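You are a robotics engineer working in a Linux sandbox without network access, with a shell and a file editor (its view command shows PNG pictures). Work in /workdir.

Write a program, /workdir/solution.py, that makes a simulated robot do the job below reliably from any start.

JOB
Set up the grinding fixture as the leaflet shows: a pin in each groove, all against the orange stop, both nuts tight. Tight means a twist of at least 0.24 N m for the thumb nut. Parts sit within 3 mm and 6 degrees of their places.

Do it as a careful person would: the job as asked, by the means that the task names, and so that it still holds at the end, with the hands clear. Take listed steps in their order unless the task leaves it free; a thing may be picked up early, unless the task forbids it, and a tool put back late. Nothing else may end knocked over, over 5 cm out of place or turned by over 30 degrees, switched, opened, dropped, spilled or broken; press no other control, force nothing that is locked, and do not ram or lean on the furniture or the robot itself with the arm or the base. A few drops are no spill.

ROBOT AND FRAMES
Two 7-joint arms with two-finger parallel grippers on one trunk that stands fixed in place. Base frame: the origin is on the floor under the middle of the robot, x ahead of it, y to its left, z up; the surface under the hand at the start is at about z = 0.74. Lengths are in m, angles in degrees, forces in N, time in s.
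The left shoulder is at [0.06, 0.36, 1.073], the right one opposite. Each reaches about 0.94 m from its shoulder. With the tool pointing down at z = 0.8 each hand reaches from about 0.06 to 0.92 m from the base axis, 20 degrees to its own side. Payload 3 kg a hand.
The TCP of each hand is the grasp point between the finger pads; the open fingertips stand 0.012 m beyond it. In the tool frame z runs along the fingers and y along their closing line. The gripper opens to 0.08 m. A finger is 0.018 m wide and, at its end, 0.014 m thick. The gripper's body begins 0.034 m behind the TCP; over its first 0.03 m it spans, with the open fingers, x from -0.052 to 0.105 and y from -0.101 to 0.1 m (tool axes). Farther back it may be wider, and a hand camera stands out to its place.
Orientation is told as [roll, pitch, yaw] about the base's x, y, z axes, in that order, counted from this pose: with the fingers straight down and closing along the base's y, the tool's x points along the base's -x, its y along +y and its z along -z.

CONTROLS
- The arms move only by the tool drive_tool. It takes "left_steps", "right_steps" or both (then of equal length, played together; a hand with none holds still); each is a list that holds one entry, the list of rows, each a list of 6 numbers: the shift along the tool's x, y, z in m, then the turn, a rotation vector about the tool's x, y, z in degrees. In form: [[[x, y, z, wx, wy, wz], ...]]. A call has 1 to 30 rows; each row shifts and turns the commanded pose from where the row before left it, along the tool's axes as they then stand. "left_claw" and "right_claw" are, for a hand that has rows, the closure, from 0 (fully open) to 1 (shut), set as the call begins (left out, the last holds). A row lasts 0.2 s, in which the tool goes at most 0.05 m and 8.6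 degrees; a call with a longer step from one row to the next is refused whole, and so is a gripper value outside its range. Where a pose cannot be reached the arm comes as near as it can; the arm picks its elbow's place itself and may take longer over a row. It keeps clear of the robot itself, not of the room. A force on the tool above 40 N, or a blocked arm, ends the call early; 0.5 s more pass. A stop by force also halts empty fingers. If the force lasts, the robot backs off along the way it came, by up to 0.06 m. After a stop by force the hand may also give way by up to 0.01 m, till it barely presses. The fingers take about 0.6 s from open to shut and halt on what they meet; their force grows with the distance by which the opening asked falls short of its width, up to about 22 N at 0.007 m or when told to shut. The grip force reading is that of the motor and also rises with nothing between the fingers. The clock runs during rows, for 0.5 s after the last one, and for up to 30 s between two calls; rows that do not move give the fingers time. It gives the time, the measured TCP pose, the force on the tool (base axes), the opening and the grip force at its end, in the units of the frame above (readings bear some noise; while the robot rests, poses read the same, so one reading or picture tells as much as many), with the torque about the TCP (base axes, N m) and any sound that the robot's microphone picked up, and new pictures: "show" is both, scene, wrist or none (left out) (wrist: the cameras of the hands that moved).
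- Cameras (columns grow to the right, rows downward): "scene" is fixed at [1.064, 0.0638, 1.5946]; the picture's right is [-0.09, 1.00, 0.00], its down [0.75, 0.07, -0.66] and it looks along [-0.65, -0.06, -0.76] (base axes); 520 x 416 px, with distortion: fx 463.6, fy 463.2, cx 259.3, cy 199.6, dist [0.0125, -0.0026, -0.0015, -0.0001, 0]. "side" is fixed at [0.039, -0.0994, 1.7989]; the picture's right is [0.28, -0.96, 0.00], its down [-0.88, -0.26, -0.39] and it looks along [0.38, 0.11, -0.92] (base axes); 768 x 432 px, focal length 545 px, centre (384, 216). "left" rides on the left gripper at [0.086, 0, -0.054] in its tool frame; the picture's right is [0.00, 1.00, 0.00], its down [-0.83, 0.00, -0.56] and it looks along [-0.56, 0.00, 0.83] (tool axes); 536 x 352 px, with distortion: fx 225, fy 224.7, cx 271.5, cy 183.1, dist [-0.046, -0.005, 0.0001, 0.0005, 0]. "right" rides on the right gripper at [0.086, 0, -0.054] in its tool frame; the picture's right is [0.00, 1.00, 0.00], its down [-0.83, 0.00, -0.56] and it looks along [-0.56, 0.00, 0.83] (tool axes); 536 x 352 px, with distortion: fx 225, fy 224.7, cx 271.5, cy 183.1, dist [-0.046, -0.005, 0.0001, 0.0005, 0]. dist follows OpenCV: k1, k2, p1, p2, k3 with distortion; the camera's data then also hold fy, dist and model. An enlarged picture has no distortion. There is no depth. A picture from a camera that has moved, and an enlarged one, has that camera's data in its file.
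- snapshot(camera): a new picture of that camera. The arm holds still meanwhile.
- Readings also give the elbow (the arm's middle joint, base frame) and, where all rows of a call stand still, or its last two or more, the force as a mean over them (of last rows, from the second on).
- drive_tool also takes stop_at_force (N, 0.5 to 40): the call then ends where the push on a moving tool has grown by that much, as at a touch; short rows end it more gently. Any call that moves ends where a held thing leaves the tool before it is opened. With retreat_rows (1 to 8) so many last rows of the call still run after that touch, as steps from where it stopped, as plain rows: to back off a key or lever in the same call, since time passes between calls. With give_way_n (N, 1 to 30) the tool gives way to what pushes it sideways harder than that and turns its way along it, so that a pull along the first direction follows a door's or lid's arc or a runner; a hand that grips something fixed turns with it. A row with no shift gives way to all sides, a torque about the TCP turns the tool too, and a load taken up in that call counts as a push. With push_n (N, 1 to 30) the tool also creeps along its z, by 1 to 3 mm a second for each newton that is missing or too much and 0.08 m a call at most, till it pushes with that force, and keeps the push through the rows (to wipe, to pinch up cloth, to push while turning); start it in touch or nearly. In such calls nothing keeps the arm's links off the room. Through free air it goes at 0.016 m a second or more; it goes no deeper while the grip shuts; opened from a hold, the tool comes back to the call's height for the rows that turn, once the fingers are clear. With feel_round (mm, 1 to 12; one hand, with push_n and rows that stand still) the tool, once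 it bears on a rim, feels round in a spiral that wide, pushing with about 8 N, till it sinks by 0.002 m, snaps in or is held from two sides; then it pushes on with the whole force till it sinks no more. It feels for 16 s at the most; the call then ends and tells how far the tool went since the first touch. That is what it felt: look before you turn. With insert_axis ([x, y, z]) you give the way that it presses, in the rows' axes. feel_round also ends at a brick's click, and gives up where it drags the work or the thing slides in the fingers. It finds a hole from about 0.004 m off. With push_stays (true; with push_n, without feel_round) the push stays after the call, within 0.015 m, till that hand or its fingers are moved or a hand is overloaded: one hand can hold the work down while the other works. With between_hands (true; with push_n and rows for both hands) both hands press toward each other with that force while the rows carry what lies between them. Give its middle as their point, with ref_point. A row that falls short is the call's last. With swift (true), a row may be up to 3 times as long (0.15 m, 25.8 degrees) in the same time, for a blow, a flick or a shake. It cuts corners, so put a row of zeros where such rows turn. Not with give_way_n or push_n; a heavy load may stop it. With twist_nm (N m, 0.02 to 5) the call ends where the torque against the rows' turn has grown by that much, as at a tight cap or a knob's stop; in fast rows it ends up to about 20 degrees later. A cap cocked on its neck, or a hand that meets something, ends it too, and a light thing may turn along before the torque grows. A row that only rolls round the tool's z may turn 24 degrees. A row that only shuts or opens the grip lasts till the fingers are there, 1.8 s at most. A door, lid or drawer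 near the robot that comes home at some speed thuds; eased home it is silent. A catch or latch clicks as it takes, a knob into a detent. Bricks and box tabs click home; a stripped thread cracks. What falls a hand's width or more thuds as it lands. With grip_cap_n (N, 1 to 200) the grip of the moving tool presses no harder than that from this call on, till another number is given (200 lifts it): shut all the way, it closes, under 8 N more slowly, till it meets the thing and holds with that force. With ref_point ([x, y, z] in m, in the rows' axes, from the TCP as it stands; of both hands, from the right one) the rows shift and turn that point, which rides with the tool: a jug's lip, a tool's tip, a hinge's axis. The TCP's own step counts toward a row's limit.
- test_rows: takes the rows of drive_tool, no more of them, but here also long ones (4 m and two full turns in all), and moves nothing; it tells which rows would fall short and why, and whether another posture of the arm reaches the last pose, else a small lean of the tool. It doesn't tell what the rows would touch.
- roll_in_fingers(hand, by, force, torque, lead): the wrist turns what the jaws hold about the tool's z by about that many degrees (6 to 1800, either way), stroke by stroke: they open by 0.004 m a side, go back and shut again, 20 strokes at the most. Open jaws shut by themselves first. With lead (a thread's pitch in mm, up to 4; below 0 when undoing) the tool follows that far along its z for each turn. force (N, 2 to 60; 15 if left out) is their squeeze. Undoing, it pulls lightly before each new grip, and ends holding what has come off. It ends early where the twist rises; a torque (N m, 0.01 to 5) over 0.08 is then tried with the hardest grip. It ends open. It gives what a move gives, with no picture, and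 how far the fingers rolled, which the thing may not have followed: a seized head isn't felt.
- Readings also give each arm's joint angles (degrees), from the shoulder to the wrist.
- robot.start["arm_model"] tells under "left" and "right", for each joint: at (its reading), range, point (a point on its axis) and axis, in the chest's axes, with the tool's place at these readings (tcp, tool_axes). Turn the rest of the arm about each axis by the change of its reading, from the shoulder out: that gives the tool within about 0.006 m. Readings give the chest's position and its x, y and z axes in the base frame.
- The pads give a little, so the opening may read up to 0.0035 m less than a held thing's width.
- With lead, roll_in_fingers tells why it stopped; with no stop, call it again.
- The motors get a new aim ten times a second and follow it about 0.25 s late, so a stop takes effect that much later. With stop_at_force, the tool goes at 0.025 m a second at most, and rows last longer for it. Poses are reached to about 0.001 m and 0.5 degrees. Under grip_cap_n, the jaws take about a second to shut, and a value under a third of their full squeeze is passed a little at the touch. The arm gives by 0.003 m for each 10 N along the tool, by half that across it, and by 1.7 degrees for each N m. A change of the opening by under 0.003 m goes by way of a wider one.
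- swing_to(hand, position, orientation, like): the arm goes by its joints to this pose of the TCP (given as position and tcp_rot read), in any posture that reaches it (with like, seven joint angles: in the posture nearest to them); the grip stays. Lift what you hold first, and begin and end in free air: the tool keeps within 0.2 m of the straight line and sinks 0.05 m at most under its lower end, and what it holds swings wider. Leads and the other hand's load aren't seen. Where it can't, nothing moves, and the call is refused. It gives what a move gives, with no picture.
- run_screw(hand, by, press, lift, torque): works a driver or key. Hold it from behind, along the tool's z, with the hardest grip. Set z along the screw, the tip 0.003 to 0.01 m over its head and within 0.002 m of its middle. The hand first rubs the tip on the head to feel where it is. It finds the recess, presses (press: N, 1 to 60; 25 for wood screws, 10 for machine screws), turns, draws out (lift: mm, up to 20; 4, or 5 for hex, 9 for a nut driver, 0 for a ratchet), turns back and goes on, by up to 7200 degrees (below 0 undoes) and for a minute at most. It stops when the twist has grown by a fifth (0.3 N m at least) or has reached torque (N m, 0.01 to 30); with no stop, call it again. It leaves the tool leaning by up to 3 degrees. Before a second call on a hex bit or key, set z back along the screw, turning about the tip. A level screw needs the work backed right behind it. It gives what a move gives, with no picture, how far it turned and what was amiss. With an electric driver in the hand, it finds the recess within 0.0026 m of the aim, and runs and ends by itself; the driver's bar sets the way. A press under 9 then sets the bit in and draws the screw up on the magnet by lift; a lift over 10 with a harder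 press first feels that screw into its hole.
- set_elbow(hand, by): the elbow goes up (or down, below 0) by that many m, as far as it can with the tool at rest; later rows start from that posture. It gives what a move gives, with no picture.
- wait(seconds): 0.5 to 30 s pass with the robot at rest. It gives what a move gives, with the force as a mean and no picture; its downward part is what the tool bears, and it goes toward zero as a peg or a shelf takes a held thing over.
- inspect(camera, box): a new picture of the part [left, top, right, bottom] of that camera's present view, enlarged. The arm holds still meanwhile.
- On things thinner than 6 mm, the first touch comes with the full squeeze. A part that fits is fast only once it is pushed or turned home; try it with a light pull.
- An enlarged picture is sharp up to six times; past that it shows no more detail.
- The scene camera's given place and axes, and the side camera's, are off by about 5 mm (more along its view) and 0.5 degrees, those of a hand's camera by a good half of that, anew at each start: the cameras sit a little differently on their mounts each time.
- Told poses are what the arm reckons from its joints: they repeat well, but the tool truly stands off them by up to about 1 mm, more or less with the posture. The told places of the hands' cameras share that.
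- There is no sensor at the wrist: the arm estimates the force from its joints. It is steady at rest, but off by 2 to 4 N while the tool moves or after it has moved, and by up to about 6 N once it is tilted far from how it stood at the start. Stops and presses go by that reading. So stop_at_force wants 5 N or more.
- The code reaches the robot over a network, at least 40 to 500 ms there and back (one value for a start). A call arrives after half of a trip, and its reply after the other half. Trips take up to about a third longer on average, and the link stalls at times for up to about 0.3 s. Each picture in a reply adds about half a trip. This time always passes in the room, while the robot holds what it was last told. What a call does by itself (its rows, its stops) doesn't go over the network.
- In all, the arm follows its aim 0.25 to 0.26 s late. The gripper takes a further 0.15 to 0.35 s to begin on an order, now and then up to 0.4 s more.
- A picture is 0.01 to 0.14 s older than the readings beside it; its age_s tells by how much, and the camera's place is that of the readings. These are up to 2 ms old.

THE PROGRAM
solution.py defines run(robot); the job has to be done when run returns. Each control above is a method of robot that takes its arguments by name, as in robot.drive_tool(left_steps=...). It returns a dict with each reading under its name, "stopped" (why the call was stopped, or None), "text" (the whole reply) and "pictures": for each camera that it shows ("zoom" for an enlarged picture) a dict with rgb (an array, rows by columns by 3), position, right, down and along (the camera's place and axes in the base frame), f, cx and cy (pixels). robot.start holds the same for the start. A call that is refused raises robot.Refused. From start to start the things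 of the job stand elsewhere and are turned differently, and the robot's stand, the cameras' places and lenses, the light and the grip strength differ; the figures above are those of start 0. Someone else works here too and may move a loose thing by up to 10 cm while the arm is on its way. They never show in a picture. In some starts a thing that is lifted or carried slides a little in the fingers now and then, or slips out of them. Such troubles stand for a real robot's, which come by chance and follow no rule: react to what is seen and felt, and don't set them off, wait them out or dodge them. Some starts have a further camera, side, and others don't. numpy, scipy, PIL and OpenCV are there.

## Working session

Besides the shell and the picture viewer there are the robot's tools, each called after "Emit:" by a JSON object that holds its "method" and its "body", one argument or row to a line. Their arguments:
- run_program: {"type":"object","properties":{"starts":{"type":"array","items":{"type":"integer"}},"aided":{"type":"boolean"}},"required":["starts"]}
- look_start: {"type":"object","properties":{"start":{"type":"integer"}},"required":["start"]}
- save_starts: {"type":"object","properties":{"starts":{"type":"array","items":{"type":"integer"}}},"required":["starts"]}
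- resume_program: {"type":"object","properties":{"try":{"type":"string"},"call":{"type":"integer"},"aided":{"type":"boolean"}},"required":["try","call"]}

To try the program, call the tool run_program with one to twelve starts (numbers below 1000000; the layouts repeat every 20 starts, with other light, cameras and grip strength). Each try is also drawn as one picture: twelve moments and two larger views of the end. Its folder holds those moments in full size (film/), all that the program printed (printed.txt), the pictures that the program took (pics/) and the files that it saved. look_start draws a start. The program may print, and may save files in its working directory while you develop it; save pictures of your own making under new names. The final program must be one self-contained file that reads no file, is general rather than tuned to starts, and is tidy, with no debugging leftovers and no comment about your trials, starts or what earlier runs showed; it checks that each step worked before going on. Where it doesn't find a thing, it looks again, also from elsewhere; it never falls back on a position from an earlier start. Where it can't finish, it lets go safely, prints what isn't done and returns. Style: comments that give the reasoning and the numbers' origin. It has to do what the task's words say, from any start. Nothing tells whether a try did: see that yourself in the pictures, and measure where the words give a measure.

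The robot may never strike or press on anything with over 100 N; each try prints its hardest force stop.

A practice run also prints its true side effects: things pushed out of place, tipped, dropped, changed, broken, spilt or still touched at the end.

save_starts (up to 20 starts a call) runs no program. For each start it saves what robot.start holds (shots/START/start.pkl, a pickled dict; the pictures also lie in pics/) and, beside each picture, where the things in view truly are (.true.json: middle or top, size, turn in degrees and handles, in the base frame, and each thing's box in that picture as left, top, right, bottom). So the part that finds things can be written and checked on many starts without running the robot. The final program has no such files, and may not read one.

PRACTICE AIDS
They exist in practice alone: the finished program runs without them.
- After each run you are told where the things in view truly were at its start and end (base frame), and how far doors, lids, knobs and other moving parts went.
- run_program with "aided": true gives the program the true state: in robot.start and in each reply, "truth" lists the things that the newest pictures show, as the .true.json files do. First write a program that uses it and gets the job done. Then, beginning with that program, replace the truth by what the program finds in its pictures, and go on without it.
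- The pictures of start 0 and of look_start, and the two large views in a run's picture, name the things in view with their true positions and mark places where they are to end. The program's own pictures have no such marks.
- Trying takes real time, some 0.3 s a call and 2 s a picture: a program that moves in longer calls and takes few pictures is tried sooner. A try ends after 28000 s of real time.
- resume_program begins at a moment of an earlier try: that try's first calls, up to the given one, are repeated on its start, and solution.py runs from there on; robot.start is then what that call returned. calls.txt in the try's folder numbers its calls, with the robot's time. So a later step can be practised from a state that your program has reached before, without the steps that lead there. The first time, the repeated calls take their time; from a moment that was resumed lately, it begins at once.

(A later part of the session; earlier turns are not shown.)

```bash
cd /workdir && cat src/f_plan.py src/g_place.py
```

```text
# ---------------------------------------------------------------------------------------------
# Choosing the arm and the grip
# ---------------------------------------------------------------------------------------------

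class Part:
    """One of the loose things.  Its pose is None while it is in a hand or astray."""

    def __init__(self, shape, pose):
        self.shape, self.pose, self.placed = shape, pose, False
        self.last_seen, self.finds = None, []            # where it went astray, and where it seemed to be since
        self.hand, self.grip = None, None                # how it was held last

    @property
    def boxes(self):
        return [] if self.pose is None else moved(self.pose, self.shape.boxes)

    def lose(self, pose):
        self.pose, self.last_seen, self.placed = None, pose[:3, 3], False


# For fitting each kind of part: the height of the fingertips above its underside, so that they stay
# clear of what it is set on or in; and where along its length it may be held.  The bars are heavy and
# are held near the middle.  A pin is held by its end, since no finger fits between the laid pins.
GRIPS = {DOWEL: ((0.016, 0.021), (0,)),
         VEE: ((0.007, 0.012), (0, -0.011, 0.011, -0.022, 0.022)),
         STOP: ((0.024, 0.029), (0, -0.012, 0.012, -0.024, 0.024, -0.036, 0.036)),
         PIN: ((-0.005, 0.0005), (-0.069, -0.071, -0.073)),
         BRASS: ((0.003, 0.006), (0, -0.011, 0.011, -0.022, 0.022)),
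         COLLAR: ((0.003,), (0,)),
         NUT: ((0.006,), (0,))}
LEANS = (0, 10, 20, 30, 38, -10, -20, -30, -38)  # a lean takes the wrist nearer and so adds reach
PLAY = 0.0035                            # the open fingers' gap to each side of a part
TABLE_TOP = box((0, 1.5), (-1, 1), (TABLE - 0.1, TABLE - 0.001))


def grips(tips, offsets, leans, yaws):
    """(cost, tool pose in the part's frame), cheapest first; the first of each list costs nothing."""
    options = []
    for tip, offset, lean, yaw in itertools.product(tips, offsets, leans, yaws):
        height = tip + 0.012 * np.cos(np.radians(lean)) + 0.009 * abs(np.sin(np.radians(lean)))
        cost = abs(tip - tips[0]) / 0.004 + abs(offset - offsets[0]) / 0.008 + max(lean / 10, -lean / 6)
        options.append((cost, tool_pose((offset, 0, height), yaw, lean)))
    return sorted(options, key=lambda option: option[0])


def fitting_grips(shape):
    """A nut is turned about the tool's axis, so the hand may not lean with it."""
    return grips(*GRIPS[shape], (0,) if shape is NUT else LEANS, (0, 180) if shape is PIN else (0,))


def moving_grips(shape, leans=LEANS):
    """Grips that only have to lift the part.  The pads must reach below the middle of a round side."""
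    length, _, height = shape.size
    reach = 0 if shape.round else 0.072 if shape is PIN else min(0.35 * length, 0.036)
    if height > 0.1:                     # a bar on its end
        tips, reach = (height - 0.025,), 0
    elif (shape.kind.round or shape is PIN) and not shape.round:
        tips = max(0.001, height / 2 - 0.009), max(0.002, height / 2 - 0.004)
        reach = reach if shape is PIN else 0.35 * shape.kind.size[2]
    else:
        top = height - 0.008 * (shape.kind is NUT and shape is not NUT)      # upside down, its boss is on top
        tips = (top / 4, top - 0.008)
    offsets = sorted(np.linspace(-reach, reach, 13 if shape is PIN else 7 if reach else 1), key=abs)
    return grips(tips, offsets, leans, (0, 180))


def quarter_turns(shape):
    """Ways to turn a fallen part about the closing line: (grip, shape afterwards, its frame in the present one).

    The hand leans one way to take the part and the other way to set it down.  Its camera lets it lean by
    28 degrees only to that side and the table ends the other lean, so gravity may have to do the last bit.
    A bar on its side or back needs two such turns, by way of standing on its end.
    """
    on_end = shape.size[2] > 0.1
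    options = grips((shape.size[2] / 2 - 0.012,), np.array([0, -1, 1, -2, 2]) * 0.004, (70, 80), (0, 180)) \
        if on_end else moving_grips(shape, (-28, -20, -10))
    angle = SLANT if shape is NUT_ASLANT else 90
    middle = shape.upright @ shift(z=shape.kind.size[2] / 2)
    for short in (0, 5, 10, 15):
        for _, grip in options:
            way = np.sign(grip[1, 1]) * (-1 if on_end else 1)
            turning = turn(y=angle * way) @ turn(*rotation_vector(shape.upright))
            if 0.01 < abs(turning[2, 2]) < 0.99 or (turning[2, 2] < -0.5 and shape.kind in (VEE, NUT)):
                continue                 # it would end aslant or upside down
            after = shape.kind if abs(turning[2, 2]) > 0.5 else shape.kind.tipped(turning)
            length, _, height = after.size
            sag = length / 2 * np.sin(np.radians(short))
            frame = shift(*middle[:3, 3]) @ turn(y=way * (short - angle)) @ shift(z=-height / 2 - sag)
            boxes = hand_boxes(inverse(frame) @ grip, shape.size[1])
            # It comes to rest if the tilt that is left is under half of what would topple it.
            if corners(boxes[:6])[:, 2].min() > 0.002 and corners(boxes[6:])[:, 2].min() > 0.0045 \
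                    and short < np.degrees(np.arctan(length / height)) / 2:
                yield grip, after, frame


def likenesses(shape, pose):
    """The poses in which the part looks the same.  A part on its side has only the one."""
    on_side = abs(shape.upright[2, 2]) < 0.9
    return [pose @ turn(z=yaw) for yaw in (range(0, 360, 5) if shape.round else (0,) if on_side else (0, 180))]


def easiest(hand, shape, poses, grip, obstacles, opening=None):
    """(cost, pose) for the one of the part's poses where the hand has most room and reach."""
    best = np.inf, None
    # The hand comes straight down, so its closing line should be level even where the part is not.
    strains = [hand.strain(tool) + abs(hand.wrist(tool)[1]) / 400 + 20 * abs(tool[2, 1]) for tool in np.array(poses) @ grip]
    for cost, pose in sorted(zip(strains, poses), key=lambda option: option[0]):
        if cost < best[0]:
            boxes = hand_boxes(pose @ grip, shape.size[1] + 2 * PLAY if opening is None else opening)
            fingers = clearance(boxes[:6], obstacles)
            body = clearance(boxes[6:], obstacles + [TABLE_TOP] + moved(pose, shape.boxes))
            if fingers > 0.001 and body > 0.003 and corners(boxes[:6])[:, 2].min() > TABLE:
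                cost += max(0, 0.005 - fingers) / 0.001 + max(0, 0.012 - body) / 0.002
                best = min(best, (cost, pose), key=lambda option: option[0])
    return best


class Plan:
    """Which hand holds the part how (grip), and the part's poses at the pick and at the place."""

    def __init__(self, cost=np.inf, hand=None, grip=None, pick=None, place=None):
        self.cost, self.hand, self.grip, self.pick, self.place = cost, hand, grip, pick, place


def plan_move(hands, shape, start, goal, obstacles):
    """The easiest way to take a part from start to goal, or only to lift it if goal is None.

    The cost is infinite if there is no way.
    """
    best = Plan()
    for hand in hands:
        for cost, grip in moving_grips(shape) if goal is None else fitting_grips(shape):
            if cost >= best.cost:
                break
            pick_cost, pick = easiest(hand, shape, likenesses(shape, start), grip, obstacles)
            place_cost, place = 0, None
            if goal is not None and cost + pick_cost < best.cost:
                # A pin's free end has to point at the stop.
                place_cost, place = easiest(hand, shape, [goal] if shape is PIN else likenesses(shape, goal),
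                                            grip, obstacles)
            if cost + pick_cost + place_cost < best.cost:
                best = Plan(cost + pick_cost + place_cost, hand, grip, pick, place)
    return best


def plan_turn(hands, shape, pose, obstacles):
    """The easiest quarter turn: (plan of the pick, shape as it is taken, shape and frame afterwards)."""
    if shape.size[2] > 0.1 and abs(shape.upright[1, 2]) > 0.5:
        # A bar on its end has to be taken by the faces that are to be its sides.
        shape, pose = shape.kind.tipped(turn(z=90) @ turn(*rotation_vector(shape.upright))), pose @ turn(z=-90)
    best = Plan(), shape, None, None
    for rank, (grip, after, frame) in enumerate(quarter_turns(shape)):
        for hand in hands if rank / 10 < best[0].cost else ():
            cost, pick = easiest(hand, shape, likenesses(shape, pose), grip, obstacles)
            if cost + rank / 10 < best[0].cost:
                best = Plan(cost + rank / 10, hand, grip, pick), shape, after, frame
    return best


def pushing_grips(shape, yaw, opening):
    """(cost, tool pose in the part's frame) for pushing the part toward yaw.

    The fingers stand 2 mm behind it; a push that is high or leans by more than 10 degrees might topple it.
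    Or else they stand 3 mm above a part that neither rolls nor topples, to draw it along by friction;
    pointing ahead they would jam.
    """
    depth, height = shape.size[int(yaw % 180 > 0)], shape.size[2]
    sides = range(0, 360, 180 if opening else 90)
    for tip, aside, lean, side in itertools.product((0.002, min(shape.size) / 3), (0,) if opening else (0, -0.013, 0.013),
                                                    (0, 10), sides):
        grip = turn(z=yaw) @ tool_pose((-depth / 2, aside, tip + 0.013), side, lean)
        if side % 180 == 0 or aside == 0:
            while clearance(hand_boxes(grip, opening)[:6], shape.boxes) < 0.002:
                grip = shift(*turn(z=yaw)[:3, 0] * -0.0005) @ grip
            yield tip / 0.004 + abs(aside) / 0.005 + lean / 10, grip
    if depth > 0.8 * height and (shape.round or shape.kind in (VEE, BRASS, STOP)):
        for cost, grip in grips((height + 0.003,), (0,), LEANS[:5], sides):
            if grip[0, 2] < 0.01 and abs(grip[1, 2]) < 0.2:
                yield 4 + cost, turn(z=yaw) @ shift(*-(apply(grip, (0, 0, 0.012)) * (1, 1, 0))) @ grip


def plan_nudge(hands, shape, pose, obstacles, on_table):
    """A push with the fingers that brings a hemmed-in part to where it can be taken.

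    Returns the plan, whose place is the part's pose afterwards, and the opening: across a long part the
    fingers stand apart, so that it does not turn.
    """
    best, relief = (Plan(), 0), Relief(obstacles, 0)
    for yaw in range(0, 360, 30 if shape.round else 90):
        opening = 0.05 if yaw % 180 and shape.size[0] > 0.1 else 0
        way, pushes = (pose @ turn(z=yaw))[:3, 0], list(pushing_grips(shape, yaw, opening))
        for distance in (0.015, 0.022, 0.03, 0.045, 0.06, 0.08, 0.1, 0.12):
            end = shift(*distance * way) @ pose
            if clearance(moved(raised(end, 0.002), shape.boxes), obstacles) < -0.0015 or not on_table(end):
                break
            falls = relief.under(end[:3, 3] + 0.005 * way) < end[2, 3] - 0.004       # then it has to be sought again
            taking = distance / 0.03 + 6 * falls + plan_move(hands, shape, end, None, obstacles).cost
            for cost, grip in pushes if taking < best[0].cost else ():
                for hand in hands:
                    total = taking + cost + max(
                        easiest(hand, shape, [shift(*part * distance * way) @ pose], grip, obstacles, opening)[0]
                        for part in (0, 0.5, 1))
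                    if total < best[0].cost:
                        best = Plan(total, hand, grip, pose, end), opening
    return best


# ---------------------------------------------------------------------------------------------
# What is known of the table, and moving and looking over it
# ---------------------------------------------------------------------------------------------

CLEAR_HEIGHT = PLATE_TOP + STUD_TOP + 0.016      # what is higher than this passes over the fixture
CARRY_HEIGHT = 0.022     # a load goes low, for a short fall; yet it is out of the fingers before it would drag
SEEN = 0.3               # a part that is there shows over 0.4 of its edges, bare table under 0.2
TABLE_AREA = (0.2, 1.05), (-0.65, 0.65)          # as far as the arms reach
COUNTS = {BRASS: 1, STOP: 1, VEE: 2, NUT: 2, COLLAR: 2, DOWEL: 4}      # the leaflet's list, large things first


def displacement(shape, first, second):
    """How far any corner of the thing moves from the first pose to the second."""
    return np.linalg.norm(corners(moved(first, shape.boxes)) - corners(moved(second, shape.boxes)), axis=1).max()


def over(tool, height=CLEAR_HEIGHT):
    """The pose straight above this one in which the empty hand passes over the fixture."""
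    return raised(tool, max(0.05, max(height, CLEAR_HEIGHT) - corners(hand_boxes(tool, 0.04)[:6])[:, 2].min()))


class Workplace:
    def __init__(self, robot):
        self.robot = robot
        self.hands = self.right, self.left = Hand(robot, "right"), Hand(robot, "left")
        self.fixed = {}                  # the poses of plate, leaflet, rack and holder
        self.parts, self.clutter, self.surveys = [], [], 0
        self.table, self.walls = None, []                # the lines of the table's outline; boxes past its ends

    def known(self, without=None):
        return [each for shape, pose in self.fixed.items() for each in moved(pose, shape.boxes)] \
            + [each for part in self.parts if part is not without for each in part.boxes]

    def obstacles(self, without=None):
        return self.known(without) + self.clutter + self.walls

    def blockers(self, without=None):
        """What may hide a part; a little smaller, so as not to swallow the edges that touch it."""
        return [(middle, half - 0.001) for middle, half in self.known(without)]

    def inland(self, points):
        """How far inside the table's edge each point is."""
        return -(points[..., :2] @ self.table[:, :2].T + self.table[:, 2]).max(-1)

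    def other(self, hand):
        return self.left if hand is self.right else self.right

    # -- moving ---------------------------------------------------------------------------------

    def route(self, hand, goal, step, obstacles):
        """Poses that take hand and load over all things to above the goal.

        Of a fan of curves, the one is taken that is short, low and within the arm's reach.
        """
        relief = Relief(obstacles, 0.008)
        load = moved(hand.held, hand.part.shape.boxes) if hand.part else []
        line = np.array([hand.pose] + hand.between(hand.pose, goal, count=80))
        hull = surface(finger_boxes(hand.opening if load else FULL_OPENING) + HAND_BODY + load)
        points = hull @ line[:, :3, :3].transpose(0, 2, 1) + line[:, None, :3, 3]
        options = []
        for swerve in itertools.product(np.arange(-4, 5) * 0.05, repeat=2):
            bend = np.outer(np.sin(np.linspace(0, np.pi, len(line))), (*swerve, 0))
            lift = relief.lift(points + bend[:, None]) + CARRY_HEIGHT
            if not load:
                lift = np.maximum(np.maximum(lift, CLEAR_HEIGHT - points[..., 2].min(1)), 0)
            path = line[:, :3, 3] + bend + np.outer(lift, UP)
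            path[:, 2] = np.minimum(np.maximum.accumulate(path[:, 2]), np.maximum.accumulate(path[::-1, 2])[::-1])
            strides = np.linalg.norm(np.diff(path, axis=0), axis=1)
            # What falls from higher up, or near the table's edge, is more likely to get away.
            toll = 1 + (path[1:, 2] - path[:, 2].min()) / 0.04 + 20 * ramp(-self.inland(path[1:]), -0.11, 0) ** 2 \
                if load else 1
            options.append((((strides + 0.001) * toll).sum(), strides.sum(), path))
        for _, length, path in sorted(options, key=lambda option: option[0]):
            stride = int(np.clip(80 * step / (length + 1e-6), 1, 8))
            poses = line.copy()
            poses[:, :3, 3] = path
            poses[:, 2, 3] = maximum_filter1d(path[:, 2], 2 * stride + 1)
            poses = [*poses[:-1:stride], poses[-1]]
            if all(0.215 < hand.wrist(pose)[0] < 0.718 for pose in poses[2:-2]):
                return poses
        hand.failures.append(goal)
        raise Trouble("there is no free way for the %s hand" % hand.side)

    def travel(self, hand, goal, opening=None, alone=True):
        """Up, across and down to the goal.  The other arm is sent out of the way first."""
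        other = self.other(hand)
        if alone:
            self.park(other)
        hand.raise_elbow()
        # With a load the arm feels its way, since a load that has slid might catch on something.
        care = {"step": 0.02, "stop_at_force": 15} if hand.part else {"step": 0.045}
        poses = self.route(hand, goal, care["step"], self.obstacles())
        stopped = opening is not None and hand.miss(poses[0]) > 0.005 and hand.move(poses.pop(0))
        stopped = stopped or hand.move(*poses, goal, opening=opening, **care)
        if not stopped and hand.miss(goal) > 0.003:
            stopped = hand.move(goal)
        if stopped or hand.miss(goal) > 0.004:
            hand.failures += [] if stopped else [goal]
            raise Trouble("the %s hand did not get there (%s)" % (hand.side, stopped or "out of reach"))

    def park(self, hand):
        """An arm that has run a joint to its end gets out of that by rising and swinging."""
        if hand.miss(hand.rest) > 0.01:
            try:
                self.travel(hand, hand.rest, alone=False)
            except Trouble:
                if hand.part:
                    raise
                hand.move(raised(hand.pose, max(0, 1.0 - hand.pose[2, 3])))
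            if hand.askew > 12 or hand.miss(hand.rest) > 0.01:
                hand.swing_to_rest()

    # -- looking --------------------------------------------------------------------------------

    def survey(self):
        """Pictures of the whole table from 0.36 m above it, which is over the leaflet's top.

        Each survey looks from other places than the one before.
        """
        views, aside = [], (0, 0.05, -0.05)[self.surveys % 3]
        self.surveys += 1
        for hand, y in ((self.left, 0.3), (self.right, -0.3), (self.right, 0.0)):
            for x, lean in ((0.44, 20), (0.62, 0)):
                tool, eye = tool_pose((0, 0, 0), 0, lean), np.array([x + aside, y + aside, 1.10])
                self.travel(hand, hand.within_reach(shift(*eye - (tool @ hand.mount)[:3, 3]) @ tool), FULL_OPENING)
                views += hand.look()
        keep('survey', views)  # DEV
        return views

    def calibrate(self, hand):
        """Learn where the camera sits on the hand; returns the plate's pose as this arm reckons it."""
        views, plates, rough = [], [], self.fixed[PLATE]
        for x, y, z, yaw, lean in ((-0.04, 0, 0.144, 0, 0), (-0.10, -0.08, 0.174, 0, -20), (0, -0.03, 0.164, 90, 0),
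                                   (-0.07, 0.04, 0.164, 90, 25), (-0.02, -0.04, 0.174, 170, 0)):
            tool = tool_pose(rough[:3, 3] + (x, -hand.sign * y, z), -hand.sign * yaw, lean)
            self.travel(hand, hand.within_reach(tool))
            view = hand.look(corners(moved(rough, [box(PLATE_X, PLATE_Y, (0, 0))])))
            plate, _ = search_pose(view, PLATE, rough, (0.014, 0.014, 0.008, 0, 0, 3), pitch=0.002)
            plate, share = fit_pose([view], PLATE, plate, (0.004, 0.004, 0.004, 1, 1, 1),
                                    windows=(2, 1.5, 1, 0.7, 0.5, 0.4, 0.4))
            keep('cal', [view], PLATE, plate, share=share)  # DEV
            if share > 0.65:
                views.append(view)
                plates.append(plate)
        if len(views) < 3:
            raise Trouble("the %s camera does not see the plate well" % hand.side)
        hand.mount, plate, residual = solve_mount(views, plates, hand.mount, rough)
        dev('CAL', hand.side, len(views), residual * 1e3, plate[:3, 3] * 1e3, rotation_vector(plate))  # DEV
        return flat(*plate[:3, 3], heading(plate))

    def spot(self, views, shape, count):
        """Poses of up to so many things of this shape that stand on the table and are not known yet."""
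        chart, found = Chart(views, *TABLE_AREA, 0.0015 if shape.round else 0.003), []
        for colour, x, y, yaw in chart.find(LOOKS[shape], count + 3, self.known(), 0.3):
            pose, edges = flat(x, y, TABLE, yaw), []
            near = sorted(views, key=lambda v: -len(v.edges(shape, pose, ())[0]) / v.pixel_size(pose[:3, 3]))[:2]
            if not shape.round:
                pose, _ = search_pose(near[0], shape, pose, (0.018, 0.018, 0, 0, 0, 5), pitch=0.002)
            for view in reversed(near):  # other things of that size and colour do not have these edges
                pose, score = search_pose(view, shape, pose, (0.002, 0.002, 0, 0, 0, 0 if shape.round else 1))
                edges.append(score)
            dev('EDGES', shape.name, colour, edges, pose[:2, 3] * 1e3, heading(pose))  # DEV
            found.append((colour ** 2 * max(edges), pose))
        poses = []
        for score, pose in sorted(found, key=lambda each: -each[0]):
            if score > 0.15 and all(clearance(moved(pose, shape.boxes), moved(each, shape.boxes)) > -0.003 for each in poses):
                poses.append(pose)
        return poses[:count]

    def find_everything(self):
        views = self.survey()
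        self.fixed, self.parts = {}, []
        chart = Chart(views, *TABLE_AREA, 0.003)
        for shape, height, least in ((PLATE, PLATE_TOP, 0.45), (LEAFLET, TABLE, 0.7)):
            for _, x, y, yaw in chart.find(LOOKS[shape], 1, self.known(), least):
                self.fixed[shape] = flat(x, y, height, yaw)
        if PLATE not in self.fixed:
            raise Trouble("the plate is not in sight")
        plates = [self.calibrate(hand) for hand in self.hands]
        self.fixed[PLATE] = flat(*plates[0][:2, 3], PLATE_TOP, heading(plates[0]))
        for hand, plate in zip(self.hands, plates):
            hand.frame = self.fixed[PLATE] @ inverse(plate) @ hand.frame
        for _, x, y, yaw in chart.find(LOOKS[LEAFLET], 1, least=0.7):      # again, now that the cameras are known
            self.fixed[LEAFLET] = flat(x, y, TABLE, yaw)
        for again in (False, True):
            views = self.survey() if again else views
            for shape, count in {RACK: 1, HOLDER: 1, **COUNTS}.items():
                count -= sum(part.shape is shape for part in self.parts) + (shape in self.fixed)
                for pose in self.spot(views, shape, count) if count else ():
                    if shape in COUNTS:
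                        self.parts.append(Part(shape, pose))
                    else:
                        self.fixed[shape] = pose
                    if shape is RACK:
                        self.parts += [Part(PIN, pose @ shift(0, y, RACK_BED)) for y in RACK_PLACES]
            if len(self.parts) == sum(COUNTS.values()) + len(RACK_PLACES):
                break
        if RACK not in self.fixed:
            raise Trouble("the pin rack is not in sight")
        self.map_clutter(Chart(views, *TABLE_AREA, 0.003))

    def map_clutter(self, chart):
        outline_points, self.clutter = chart.table_and_clutter(self.known())
        self.table = ConvexHull(outline_points).equations
        # What lies beyond the table's ends is not surveyed, so it is taken as solid.
        ends = min(outline_points[:, 1].min(), -0.51) - 0.03, max(outline_points[:, 1].max(), 0.51) + 0.03
        self.walls = [box((0, 1.2), (y, 1.3 * y), (TABLE, TABLE + 0.9)) for y in ends]
        dev('CLUTTER', outline_points.min(0), outline_points.max(0), [(np.round(m[:2, 3] * 100).astype(int).tolist(), np.round(h * 200).astype(int).tolist()) for m, h in self.clutter])  # DEV

    def look_round(self, target, radius, count, details=()):
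        """Pictures of a ball round the target from as many different sides as the nearer arm reaches.

        details are sets of points, of which close-ups are taken as well.
        """
        options, obstacles = [], self.obstacles()
        distance = max(0.19, 2.1 * radius)       # the picture spans 26 degrees above and below its middle
        for hand, yaw, lean in itertools.product(self.hands, range(0, 360, 30), (0, 20)):
            tool = tool_pose((0, 0, 0), yaw, lean)
            camera = tool @ hand.mount
            sight = camera[:3, :3] @ unit(np.array([0, -0.23, 1]))
            tool = shift(*target - distance * sight - camera[:3, 3]) @ tool
            if hand.strain(tool) < 1 and clearance(hand_boxes(tool, FULL_OPENING), obstacles) > 0.02 \
                    and not hidden(target - distance * sight, target, moved(self.fixed.get(LEAFLET, shift(x=9)), LEAFLET.boxes)):
                options.append((hand, tool, sight))
        if not options:
            return []
        hand = max(self.hands, key=lambda each: sum(option[0] is each for option in options)
                   * (1 + each.sign * target[1] / 0.2))
        options = [option[1:] for option in options if option[0] is hand]
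        chosen = [min(options, key=lambda option: option[1][2] + option[0][0, 3] / 10)]      # the steepest first
        while len(chosen) < count:
            chosen.append(min(options, key=lambda option: max(option[1] @ sight for _, sight in chosen)))
        views = []
        for tool, _ in sorted(chosen, key=lambda option: hand.yaw(option[0])):
            self.travel(hand, tool, FULL_OPENING)
            views.append(hand.look(target + radius * np.vstack([np.eye(3), -np.eye(3)]) @ (tool @ hand.mount)[:3, :3].T))
            views += [hand.look(points) for points in details]
        return views

    def carry_along(self, shape, pose, parts):
        """Note a new pose of the plate or the rack, and of the parts on it."""
        for part in parts:
            part.pose = pose @ inverse(self.fixed[shape]) @ part.pose
        self.fixed[shape] = pose

    def measure_rack(self):
        """Measure the rack and its pins from near by; the ends of the pins are not in line."""
        rough = self.fixed[RACK]
        pins = [part for part in self.parts if part.shape is PIN and not part.placed
                and clearance(part.boxes, moved(rough, RACK.boxes)) < 0]
        if not pins:
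            return
        hand = self.left if rough[1, 3] > 0 else self.right
        self.travel(hand, flat(*rough[:3, 3], wrap(heading(rough), 180)) @ tool_pose((-0.03, 0, 0.15), 0), FULL_OPENING)
        view = hand.look_at(RACK, rough, 0.025)
        rack, _ = search_pose(view, RACK, rough, (0.02, 0.02, 0, 0, 0, 8), pitch=0.002)
        rack, share = fit_pose([view], RACK, rack, (0.003, 0.003, 0.0005, 0, 0, 2), windows=(1.5, 1, 0.6, 0.4, 0.3, 0.25))
        keep('rack', [view], RACK, rack, share=share)  # DEV
        dev('RACK', share, delta(rough, rack))  # DEV
        if share < SEEN:
            views = self.survey()
            self.carry_along(RACK, shift(x=9) @ rough, pins)         # so that it does not hide itself
            self.carry_along(RACK, (self.spot(views, RACK, 1) + [rough])[0], pins)
            raise Trouble("the rack is not where it was")
        self.carry_along(RACK, rack, pins)
        for part in pins:
            pose, _ = search_pose(view, PIN, part.pose, (0.006, 0, 0, 0, 0, 0), pitch=0.0005)
            part.pose, share = fit_pose([view], PIN, pose, (0.001, 0.0003, 0, 0, 0, 0))
            dev('PIN', share, delta(pose, part.pose))  # DEV

    def measure_fixture(self):
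        """After a mishap: the plate is not fastened, so it may have moved.  Returns the pictures."""
        old, placed = self.fixed[PLATE], [part for part in self.parts if part.placed]
        views = self.look_round(old[:3, 3], 0.105, 3)
        if not views:
            raise Trouble("no camera gets a look at the plate")
        covers = [(middle, half - 0.001) for part in placed for middle, half in part.boxes]
        starts = [old] + [search_pose(view, PLATE, old, (0.036, 0.036, 0, 0, 0, 10), covers, 0.003)[0] for view in views]
        fits = [fit_pose(views, PLATE, start, (0.003, 0.003, 0, 0, 0, 2), moved(start @ inverse(old), covers),
                         windows=(2.5, 1.5, 1, 0.7, 0.5, 0.4, 0.4)) for start in starts]
        plate, share = max(fits, key=lambda fit: fit[1])
        keep('plate', views, PLATE, plate, share=share)  # DEV
        dev('PLATE', share, delta(old, plate))  # DEV
        if share < SEEN:
            raise Trouble("the plate is not where it was")
        if displacement(PLATE, old, plate) > 0.0008:            # less than that is this measurement's own error
            self.carry_along(PLATE, plate, placed)
        return views

    def audit(self, views):
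        """A falling part may have knocked others out of their places; what is mostly hidden is taken on trust."""
        missing = []
        for part in (part for part in self.parts if part.placed):
            others = self.blockers(part)
            shown, whole = (sum(len(view.edges(part.shape, part.pose, boxes)[0]) for view in views) for boxes in (others, ()))
            share = best_fit(views, part.shape, [part.pose], (0.001, 0.001, 0.0005, 2, 0, 0.5), others)[1]
            dev('AUDIT', part.shape.name, shown / max(whole, 1), share)  # DEV
            if shown > 0.5 * whole and share < SEEN:
                missing.append(part)
        for part in missing:
            part.lose(part.pose)
```

```bash
cd /workdir && cat src/h_seek.py; cat src/z_dev.py; cat build.py; cat t55.py; cat t57.py; cat off.py
```

```text
# ---------------------------------------------------------------------------------------------
# Finding a part again, however and wherever it lies
# ---------------------------------------------------------------------------------------------

COLOURS = {DOWEL: GREY, COLLAR: GREY, PIN: GREY, VEE: BLACK, NUT: BLACK, BRASS: YELLOW, STOP: ORANGE}


def resting(shape, relief, spots, yaw):
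    """The poses in which the shape comes to rest over the spots, borne at two points of its length."""
    along = np.linspace(-0.45, 0.45, 2 * int(shape.size[0] / 0.014 + 1)) * shape.size[0]
    forward = flat(0, 0, 0, yaw)[:3, 0]
    back, front = np.split(relief.under(spots[:, None] + along[:, None] * forward[:2]), 2, axis=1)
    behind, ahead = np.split(along, 2)
    slopes = ((front[:, None] - back[:, :, None]) / (ahead - behind[:, None]))
    middles = (back[:, :, None] - slopes * behind[:, None]).reshape(len(spots), -1)
    pitch = -np.arctan(slopes.reshape(len(spots), -1)[np.arange(len(spots)), middles.argmax(1)])
    poses = np.tile(np.eye(4), (len(spots), 1, 1))
    poses[:, :3, :3] = Rotation.from_euler("ZY", np.c_[np.full(len(spots), np.radians(yaw)), pitch]).as_matrix()
    poses[:, :3, 3] = np.c_[spots, middles.max(1)]
    if shape.kind is PIN:                # a pin sinks 4 mm into the grooves and into the rack's notches
        sunk = poses[poses[:, 2, 3] > TABLE + 0.02]
        poses = np.vstack([poses, shift(z=-0.004) @ sunk])
    return poses


def each_apply(poses, points):
    return points @ poses[:, :3, :3].transpose(0, 2, 1) + poses[:, None, :3, 3]


def uncovered(view, boxes, margin):
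    """For each pixel: 0 where one of the boxes may show, else 1."""
    mask = np.ones(view.rgb.shape[:2], np.float32)
    for middle, half in boxes:
        pixels = np.clip(view.project(corners([(middle, half + margin)])), -1e4, 1e4)
        cv2.fillConvexPoly(mask, cv2.convexHull(np.rint(pixels).astype(np.int32)), 0)
    return mask


def sightings(place, views):
    """The spots at which a survey shows something that is neither table nor a known thing."""
    xy = Chart(views, *TABLE_AREA, 0.002).xy
    points, total, count = np.dstack([xy, np.full(xy.shape[:2], TABLE + 0.005)]), 0, 0.5
    for view in views:
        pixels = view.project(points)
        shown = sample(uncovered(view, place.known(), 0.006), pixels) * view.inside(pixels)
        total, count = total + shown * (1 - sample(colour_classes(view), pixels)[..., BARE]), count + shown
    strange = (cv2.blur(total / count, (3, 3)) > 0.35) & (place.inland(points) > 0.01)
    _, _, stats, middles = cv2.connectedComponentsWithStats(strange.astype(np.uint8))
    return [points[int(row), int(column)] for (column, row), area in zip(middles[1:], stats[1:, cv2.CC_STAT_AREA]) if area > 8]


class Search:
    """Pictures of the place round a target, and the things that are known to be there."""

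    def __init__(self, place, views, target):
        self.place, self.views, self.target, self.blockers = place, views, target, place.blockers()
        known = list(place.fixed.items()) + [(part.shape, part.pose) for part in place.parts if part.boxes]
        self.things = [(shape, fit_pose(views, shape, pose, (0.002, 0.002, 0, 0, 0, 0.5), windows=(2, 1, 0.5))[0])
                       for shape, pose in known]
        self.boxes = [each for shape, pose in self.things for each in moved(pose, shape.boxes)]
        self.strange = [uncovered(view, self.boxes, 0.004) * (1 - colour_classes(view)[..., BARE]) for view in views]

    def unexplained(self, view, pitch):
        """The view's colour steps without the edges of the known things."""
        size = view.pixel_size(self.target)
        blur = max(1, round(0.5 * pitch / size))
        mask = np.ones(view.rgb.shape[:2], np.float32)
        for shape, pose in self.things:
            _, pixels, normals = view.edges(shape, pose, self.blockers)
            ends = pixels[:, None] + normals[:, None, ::-1] * [[1, -1], [-1, 1]] * 0.001 / size
            cv2.polylines(mask, list(np.rint(ends).astype(np.int32)), False, 0.02, 2 * blur + 1)
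        return view.slopes(blur) * mask[..., None]

    def known_edges(self, view):
        """The points on the known things' edges that face the camera, and how well each of them shows."""
        slopes = view.slopes(max(1, round(0.0005 / view.pixel_size(self.target))))
        points, scores = [np.zeros((0, 3))], [np.zeros(0)]
        for shape, pose in self.things:
            own, pixels, normals = view.edges(shape, pose, self.blockers)
            if len(own):
                points.append(apply(pose, own))
                scores.append(edge_scores(view, slopes, pixels[None], normals)[0])
        return np.vstack(points), np.concatenate(scores)

    def along(self, images, shape, poses):
        """For each of the poses, the mean of the views' images along the part's core."""
        core = np.outer(np.linspace(-0.4, 0.4, 6), (shape.size[0], 0, 0)) + (0, 0, 0.7 * shape.size[2])
        points = each_apply(poses, core)
        return np.mean([sample(image, view.project(points)).mean(1) for view, image in zip(self.views, images)], 0)

    def candidates(self, kind, radius):
        """(shape, pose) for the best resting poses near the target, by colour and edges in all views."""
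        pitch, relief = 0.002 if kind.round else 0.003, Relief(self.boxes, 0)
        spots = np.stack(np.meshgrid(*[np.arange(-radius, radius, pitch)] * 2), -1).reshape(-1, 2)
        spots = spots[(np.linalg.norm(spots, axis=1) < radius) & (self.place.inland(spots + self.target[:2]) > 0)]
        slopes = [self.unexplained(view, pitch) for view in self.views]
        tinted = [np.ascontiguousarray(colour_classes(view)[..., COLOURS[kind]]) for view in self.views]
        found = []
        for shape in LIES[kind] if len(spots) else ():
            span = 360 if kind in (NUT, VEE) and abs(shape.upright[2, 2]) < 0.9 else 180
            for yaw in (0,) if shape.round else np.arange(0, span, np.degrees(2 * pitch / shape.size[0])):
                poses = resting(shape, relief, spots + self.target[:2], yaw)
                colour = self.along(tinted, shape, poses)
                poses, colour = poses[colour > 0.4], colour[colour > 0.4]
                if len(poses) == 0:
                    continue
                scores, typical = [], flat(*self.target, yaw)
                for view, steps in zip(self.views, slopes):
                    own, directions = shape.seen_from(apply(inverse(typical), view.camera[:3, 3]))
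                    own, directions = (each[::1 + len(each) // 80] for each in (own, directions))
                    along = unit(view.project(apply(typical, own + 1e-4 * directions)) - view.project(apply(typical, own)))
                    pixels = view.project(each_apply(poses, own))
                    scores.append(edge_scores(view, steps, pixels, along[:, ::-1] * (-1, 1)).mean(1))
                scores = np.mean(scores, 0) * np.sqrt(colour) + 0.15 * self.along(self.strange, shape, poses)
                found += [(scores[k], shape, poses[k]) for k in np.argsort(-scores)[:300 if shape.round else 10]]
        best = []
        for _, shape, pose in sorted(found, key=lambda each: -each[0]):
            rivals = [other for other_shape, other in best if other_shape is shape]
            if len(rivals) < 6 and all(displacement(shape, pose, other) > 0.008 for other in rivals):
                best.append((shape, pose))
        return best

    def recognise(self, kind, radius, seats):
        """(score, shape, pose) of what looks most like the part near the target, best first.

        seats are poses in which the part is in its place or partly so.  An edge that shows speaks for a
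        pose, and one that is missing against it; so does an edge of another thing that the part would hide.
        It speaks for a pose, too, if bare table should show there and does not.
        """
        views, blockers = self.views, self.blockers
        slopes, behind = [self.unexplained(view, 0.001) for view in views], [self.known_edges(view) for view in views]
        loose = self.candidates(kind, radius)
        seated = [(kind, seat) for seat in seats if np.linalg.norm(seat[:2, 3] - self.target[:2]) < radius]
        found = []
        for number, (shape, pose) in enumerate(loose + seated):
            roll = 0 if shape.walls and not shape.round else 5
            pose, _ = fit_pose(views, shape, pose, (0.003, 0.003, 0.002, roll, 3, 0 if shape.round else 4), blockers,
                               windows=(3, 2, 1.5, 1, 0.7, 0.5, 0.5))
            core = [(middle, half - 0.4 * half.min()) for middle, half in moved(pose, shape.boxes)]
            if number < len(loose) and kind.round and clearance([(core[0][0], np.zeros(3))], blockers) < 0:
                continue                 # it is a piece of something else, such as a stud
            seen = [view.edges(shape, pose, blockers)[1:] for view in views]
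            count = 30 + sum(len(pixels) for pixels, _ in seen)
            total = sum(edge_scores(view, steps, pixels[None], normals).sum()
                        for view, steps, (pixels, normals) in zip(views, slopes, seen) if len(pixels))
            total -= sum((scores - 0.3)[hidden(view.camera[:3, 3], points, core)].sum()
                         for view, (points, scores) in zip(views, behind))
            score = total / count
            if kind is PIN:
                score += 0.25 * glint(views, pose, blockers) - 0.12
            if shape in MARKS:
                score += 0.3 * (fit_pose(views, MARKS[shape], pose, (0.001, 0.001, 0, 0, 0, 0), blockers)[1] - 0.4)
            found.append((score, count, 0.2 * self.along(self.strange, shape, pose[None])[0], shape, pose))
        most = max((each[1] for each in found), default=1)
        found.sort(key=lambda each: (0.3 - each[0]) * each[1] / most - each[2])
        return [(score + strange, shape, pose) for score, _, strange, shape, pose in found]


def settled(shape, pose, relief):
    """The find as (shape, pose): level if it lies flat on something, and on its side if it is round and leans far."""
    if shape.round and pose[2, 2] < 0.6:
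        middle, axis = apply(pose, (0, 0, shape.size[2] / 2)), (pose @ shape.upright)[:3, 2]
        yaw, pitch = np.degrees([np.arctan2(axis[1], axis[0]), -np.arcsin(axis[2])])
        shape = LIES[shape.kind][1]
        pose = flat(*middle, yaw) @ turn(y=pitch) @ shift(z=-shape.size[2] / 2)
    bed = relief.under(pose[:3, 3])
    for height in (bed, TABLE) if bed < PLATE_TOP + 0.001 else (TABLE,):
        if abs(pose[2, 3] - height) < 0.003 and pose[2, 2] > 0.997:
            return shape, flat(*pose[:2, 3], height, heading(pose))
    return shape, pose


def count_near(point, others, distance):
    return sum(np.linalg.norm(point - other) < distance for other in others)


def seek(place, part, seats=()):
    """Look for a part round where it was last seen, and then wherever a survey shows something new.

    From near by a part mostly scores over 0.5, while holes and shadows reach 0.35 to 0.45.  So the
    search goes on till it is sure, and a find that came to nothing counts for less the next time.
    """
    kind, searched, suspects = part.shape.kind, [], []

    def look(target, radius):
        views = place.look_round(target, radius + 0.45 * kind.size.max(), 3)
        found = Search(place, views, target).recognise(kind, radius, seats) if views else []
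        things = list(place.fixed.items()) + [(part.shape, part.pose) for part in place.parts if part.boxes]  # DEV
        keep('seek', views, kind, found[0][2] if found else None, share=found[0][0] if found else 0, lie=LIES[kind].index(found[0][1]) if found else 0, target=target, radius=radius, seats=seats, things=[(s.name, s.upright, p) for s, p in things])  # DEV
        dev('SEEK', kind.name, target * 1e3, radius, *[(round(float(s), 2), LIES[kind].index(k), fmt(np.round(p[:3, 3] * 1e3))) for s, k, p in found[:3]])  # DEV
        return found

    def sure_near(spot):
        """A wide look gives suspects, and each of them gets a close look."""
        if count_near(np.r_[spot[:2], TABLE], searched, 0.05):
            return False
        searched.append(np.r_[spot[:2], TABLE])
        tried = []
        for rough, shape, pose in look(searched[-1] + 0.02 * UP, 0.115):
            middle = apply(pose, (0, 0, shape.size[2] / 2))
            if rough < 0.15 or len(tried) == 3 or count_near(middle, tried, 0.02):
                continue
            tried.append(middle)
            for score, shape, pose in look(middle, 0.02 if kind.round else 0.04)[:1]:
                if score > 0.35:
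                    suspects.append((score - 0.06 * count_near(pose[:3, 3], part.finds, 0.02), shape, pose))
                    if suspects[-1][0] > 0.5:
                        return True
        return False

    if not sure_near(part.last_seen):
        views = place.survey()
        place.map_clutter(Chart(views, *TABLE_AREA, 0.003))
        new = sightings(place, views) + [place.fixed[shape][:3, 3] for shape in (PLATE, RACK)]
        dev('NEW', np.array(new)[:, :2].ravel() * 1e3)  # DEV
        any(sure_near(spot) for spot in sorted(new, key=lambda spot: np.linalg.norm(spot - part.last_seen))[:10])
    if not suspects:
        raise Trouble("the %s is nowhere to be seen" % kind.name)
    _, shape, pose = max(suspects, key=lambda suspect: suspect[0])
    part.finds.append(pose[:3, 3])
    part.shape, part.pose = settled(shape, pose, Relief(place.known(), 0))
    place.clutter = [each for each in place.clutter if clearance([each], part.boxes) > 0.002]


# DEV-ONLY
import pickle, time, traceback
DEV_LOG, DEV_VIEWS = [], []
def fmt(v): return np.array2string(np.asarray(v, float), precision=2, suppress_small=True, max_line_width=300)
def dev(*a): DEV_LOG.append(' '.join(fmt(x) if isinstance(x, np.ndarray) else ('%.3f' % x if isinstance(x, float) else str(x)) for x in a))
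DEV_CALLS = [0]
def trace(hand, options):
    r = hand.reading; s = hand.side
    dev('   #%d' % DEV_CALLS[0], 't%.0f' % r['time_s'], s[0], np.array(r[s + '_position']) * 1e3, r[s + '_tcp_rot'], 'F', r[s + '_contact_force'], 'w', r[s + '_grip_width'], 'J', np.round(r[s + '_joint angles']).astype(int).tolist(), 'E', np.round(np.array(r[s + '_elbow']) * 100).astype(int).tolist(), options, (r['stopped'] or '').replace('the commanded pose now lies on the row', '').replace("'s line, as far along as the tool got", ''), r.get('sound') or r.get('sounds') or '')
def delta(a, b):
    d = inverse(a) @ b
    return fmt(d[:3, 3] * 1e3) + fmt(rotation_vector(d))
def keep(tag, views, shape=None, pose=None, **more):
    for v in views:
        DEV_VIEWS.append(dict(tag=tag, png=cv2.imencode('.png', v.rgb.astype(np.uint8))[1], f=v.focal, cx=v.centre[0], cy=v.centre[1], side=v.hand.side, tool=v.tool, opening=v.opening, mount=v.hand.mount, plate=None, told=v.told, shape=shape and shape.name, pose=pose, call=DEV_CALLS[0], **more))
class Counting:
    def __init__(s, robot): s.robot = robot; s.start = robot.start; s.Refused = robot.Refused
    def __getattr__(s, k):
        def f(**kw):
            DEV_CALLS[0] += 1
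            r = getattr(s.robot, k)(**kw)
            for line in r['text'].split('\n'):
                if any(w in line.lower() for w in ('sound', 'heard', 'rolled', 'felt', 'short', 'slip')): dev('      TEXT', line[:300])
            return r
        return f
real_run = run
def run(robot):
    t0 = time.time()
    try: real_run(Counting(robot))
    except Exception: dev(traceback.format_exc()); print(traceback.format_exc()[-200:])
    finally:
        dev('real time', time.time() - t0, 'cpu', time.process_time())
        open('dev.txt', 'w').write('\n'.join(DEV_LOG) + '\n'); pickle.dump(DEV_VIEWS, open('views.pkl', 'wb'))
import sys,glob,re
final='final' in sys.argv
files=sorted(glob.glob('/workdir/src/[a-y]_*.py'))+([] if final else ['/workdir/src/z_dev.py'])
s=''.join(open(f).read() for f in files)
if final: s=''.join(l for l in s.splitlines(True) if not l.rstrip().endswith('# DEV'))
for a in sys.argv[1:]:
    if a.endswith('.py'): s+='\n'+open(a).read()
compile(s,'s','exec'); open('/workdir/solution.py','w').write(s); print(len(s.splitlines()),'lines')
from off import *
import sys
rng=np.random.default_rng(0)
for run in sys.argv[1:]:
    out=[]
    for v in load(run,['pick'],['pin']):
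        if v.pose[2,3]>0.762 and v.pose[2,3]<0.766 and len(out)>1: continue
        p=v.pose; st,_=search_pose(v,PIN,p,(0.001,0.002,0,0,0,1))
        q,s=best_fit([v],PIN,[st,p],(0.002,0.002,0.0003,0,0,3),[]); s2=best_fit([v],PIN,[q],(0.002,0.002,0.0003,0,0,3),[])[1]
        d=inverse(p)@q; out.append('%d:%.2f>%.2f(%.1f)'%(p[2,3]*1e3,v.d['share'],s2,d[1,3]*1e3))
    print(run[-2:],*out)
from off import *
V=load('033_start90',['pick'],['pin']); print([round(float(v.d['share']),2) for v in V])
W=[v for v in V if v.d['share']<0.4][:3]; show(W,3,0.9)
for v in W: print(fit_pose([v],PIN,v.pose,(0.002,0.002,0.0007,0,0,3))[1],glint([v],v.pose,[]),v.grain)
import re
A=[float(m) for f in glob.glob('/workdir/runs/033*/dev.txt') for m in re.findall(r'LOOK1 pin (\S+)',open(f).read())]; print(np.sort(A)[:14],len(A))
# offline helpers
import pickle,glob,numpy as np,cv2
src=''.join(open(f).read() for f in sorted(glob.glob('/workdir/src/[a-y]_*.py')))
exec(compile(src,'solution','exec'))
from mont import mont
A=np.radians(34.17)
MOUNT0=np.eye(4); MOUNT0[:3,:3]=np.array([[0,1,0],[-np.cos(A),0,-np.sin(A)],[-np.sin(A),0,np.cos(A)]]).T; MOUNT0[:3,3]=[0.0864,0,-0.0538]
class FakeHand:
    def __init__(s,side): s.side=side; s.mount=MOUNT0.copy(); s.opening=0.08; s.frame=np.eye(4)
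    told=property(lambda s:s.pose)
def old(n):
    d=pickle.load(open(f'/workdir/data/s{n}.pkl','rb')); H={k:FakeHand(k) for k in('left','right')}; V=[]
    for p in d['log']:
        h=H[p['side']]; h.pose=np.eye(4); h.pose[:3,:3]=p['R']; h.pose[:3,3]=p['p']; v=View(p,h); v.tag=p['tag']; V.append(v)
    return d,H,V
def draw(view,items,k=1,blockers=(),gain=1):
    im=cv2.resize(np.clip(view.rgb[...,::-1]*gain,0,255).astype(np.uint8),None,fx=k,fy=k,interpolation=cv2.INTER_CUBIC)
    for shape,pose in items:
        for u in view.edges(shape,pose,blockers)[1]:
            x,y=np.round((u+.5)*k-.5).astype(int); im[y,x]=(0,0,255)
            if k>1: im[y:y+2,x:x+2]=(0,0,255)
    return im
OLD=[0,3,6,7,9,11,12,13,15,17,18,25]
def old_cal(n):
    import os
    d,H,V=old(n); f=f'/workdir/data/cal{n}.pkl'
    if not os.path.exists(f):
        out={}
        for side in('right','left'):
            vs=[v for v in V if v.tag=='cal' and v.hand.side==side]; plate=flat(*d['C'][:2],PLATE_TOP)
            P=[fit_pose([v],PLATE,search_pose(v,PLATE,plate,[.014,.014,.008,0,0,2],pitch=.002),[.004,.004,.004,1,1,1],windows=(2,1.5,1,.7,.5,.4,.4))[0] for v in vs]
            out[side]=solve_mount(vs,P,H[side].mount,plate)[:2]
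        pickle.dump(out,open(f,'wb'))
    for side,(m,p) in pickle.load(open(f,'rb')).items(): H[side].mount=m; H[side].plate=p
    return d,H,V
NAMES={'steel dowel':DOWEL,'orange end stop':STOP,'pin blank':PIN,'grooved vee bar':VEE,'spacer collar':COLLAR,'brass clamp bar':BRASS}
np.set_printoptions(precision=2,suppress=True,linewidth=200)
SH={s.name:s for s in(PLATE,DOWEL,VEE,STOP,PIN,BRASS,COLLAR,NUT,RACK,HOLDER)}
def load(run,tags=None,shape=None,calls=None):
    import os
    f=glob.glob(f'/workdir/runs/{run}*/views.pkl')[0] if not os.path.exists(str(run)) else run; out=[]
    for d in pickle.load(open(f,'rb')):
        if tags and d['tag'] not in tags or shape and d['shape'] not in shape or calls and d['call'] not in calls: continue
        h=FakeHand(d['side']); h.pose=d['tool']; h.opening=d['opening']; h.mount=d['mount']; h.plate=d['plate']
        v=View(dict(rgb=cv2.imdecode(d['png'],1),f=d['f'],cx=d['cx'],cy=d['cy']),h); v.d=d; v.shape=SH.get(d['shape']); v.pose=d['pose']; v.run=f.split('/')[-2]; out.append(v)
    return out
def show(vs,cols=3,scale=.85,items=None,gain=1):
    ims=[]
    for v in vs:
        im=draw(v,items(v) if items else ([(v.shape,v.pose)] if v.shape else []),gain=gain); cv2.putText(im,'%s #%d %s %.2f'%(v.run,v.d['call'],v.d['tag'],v.d.get('share',0)),(5,16),0,.5,(0,255,255),1); ims.append(im)
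    mont(ims,'/workdir/view/a.png',cols,scale)
def things_of(v):
    out=[]
    for n,k,p in v.d['things']:
        S=SH.get(n,LEAFLET)
        out.append((LIES.get(S,[S])[k] if isinstance(k,int) else S if np.allclose(k,np.eye(4)) else S.tipped(turn(*rotation_vector(k))),p))
    return out
def seek_items(v): return [(LIES[v.shape][v.d['lie']],v.pose)] if v.pose is not None else []
LOG=[]
def dev(*a): LOG.append(a)
def keep(*a,**k): pass
def trace(*a): pass
def delta(a,b): return ''
def fmt(v): return ''
class FakeRobot:
    start=pickle.load(open('/workdir/shots/0/start.pkl','rb'))
def set_pose(h,pose,opening=0.08):
    h.reading=dict(h.reading); h.reading[h.side+'_position']=pose[:3,3].copy(); h.reading[h.side+'_tcp_rot']=Rotation.from_matrix((pose@DOWNWARD)[:3,:3]).as_euler('xyz',degrees=True); h.reading[h.side+'_grip_width']=opening
def survey_of(key):
    if isinstance(key,int):
        d,H,V=old_cal(key); return [v for v in V if v.tag=='survey'],H['right'].plate
    V=load(key,['survey'])[:12]; L=load(key,['pick','check'])
    for v in V:
        same=[w for w in L if w.hand.side==v.hand.side]
        if same: v.hand.mount=same[0].hand.mount
    import re
    m=re.search(r'CAL right \S+ \S+ \[(.*?)\] \[(.*?)\]',open(glob.glob(f'/workdir/runs/{key}*/dev.txt')[0]).read()); p=list(map(float,m[1].split()))
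    return V,flat(p[0]/1e3,p[1]/1e3,PLATE_TOP,float(m[2].split()[2]))
def job_of(key):
    V,plate=survey_of(key); j=Job(FakeRobot()); j.survey=lambda:V; j.calibrate=lambda h:flat(*plate[:2,3],PLATE_TOP,heading(plate)); j.find_everything(); return j
LAY={0:0,1:'014_start1',2:'020_start2',3:'020_start3',4:'010_start4',5:25,6:6,7:7,8:'020_start8',9:9,11:11,12:12,13:'020_start13',15:15,17:17,18:18,19:'020_start19'}
def lay_job(n):
    _,fixed,parts,clutter,table,walls=pickle.load(open(f'/workdir/data/lay{n}.pkl','rb')); j=Job(FakeRobot())
    j.fixed={SH.get(k,LEAFLET):p for k,p in fixed.items()}; j.parts=[Part(SH[k],p) for k,p in parts]; j.clutter,j.table,j.walls=clutter,table,walls; return j
def place_of(v):
    pl=Workplace(FakeRobot()); pl.table=np.array([[-1,0,.25],[1,0,-1.02],[0,1,-.62],[0,-1,-.62]])
    for s,p in things_of(v):
        if s in (PLATE,RACK,HOLDER,LEAFLET): pl.fixed[s]=p
        else: pl.parts.append(Part(s,p))
    return pl
```

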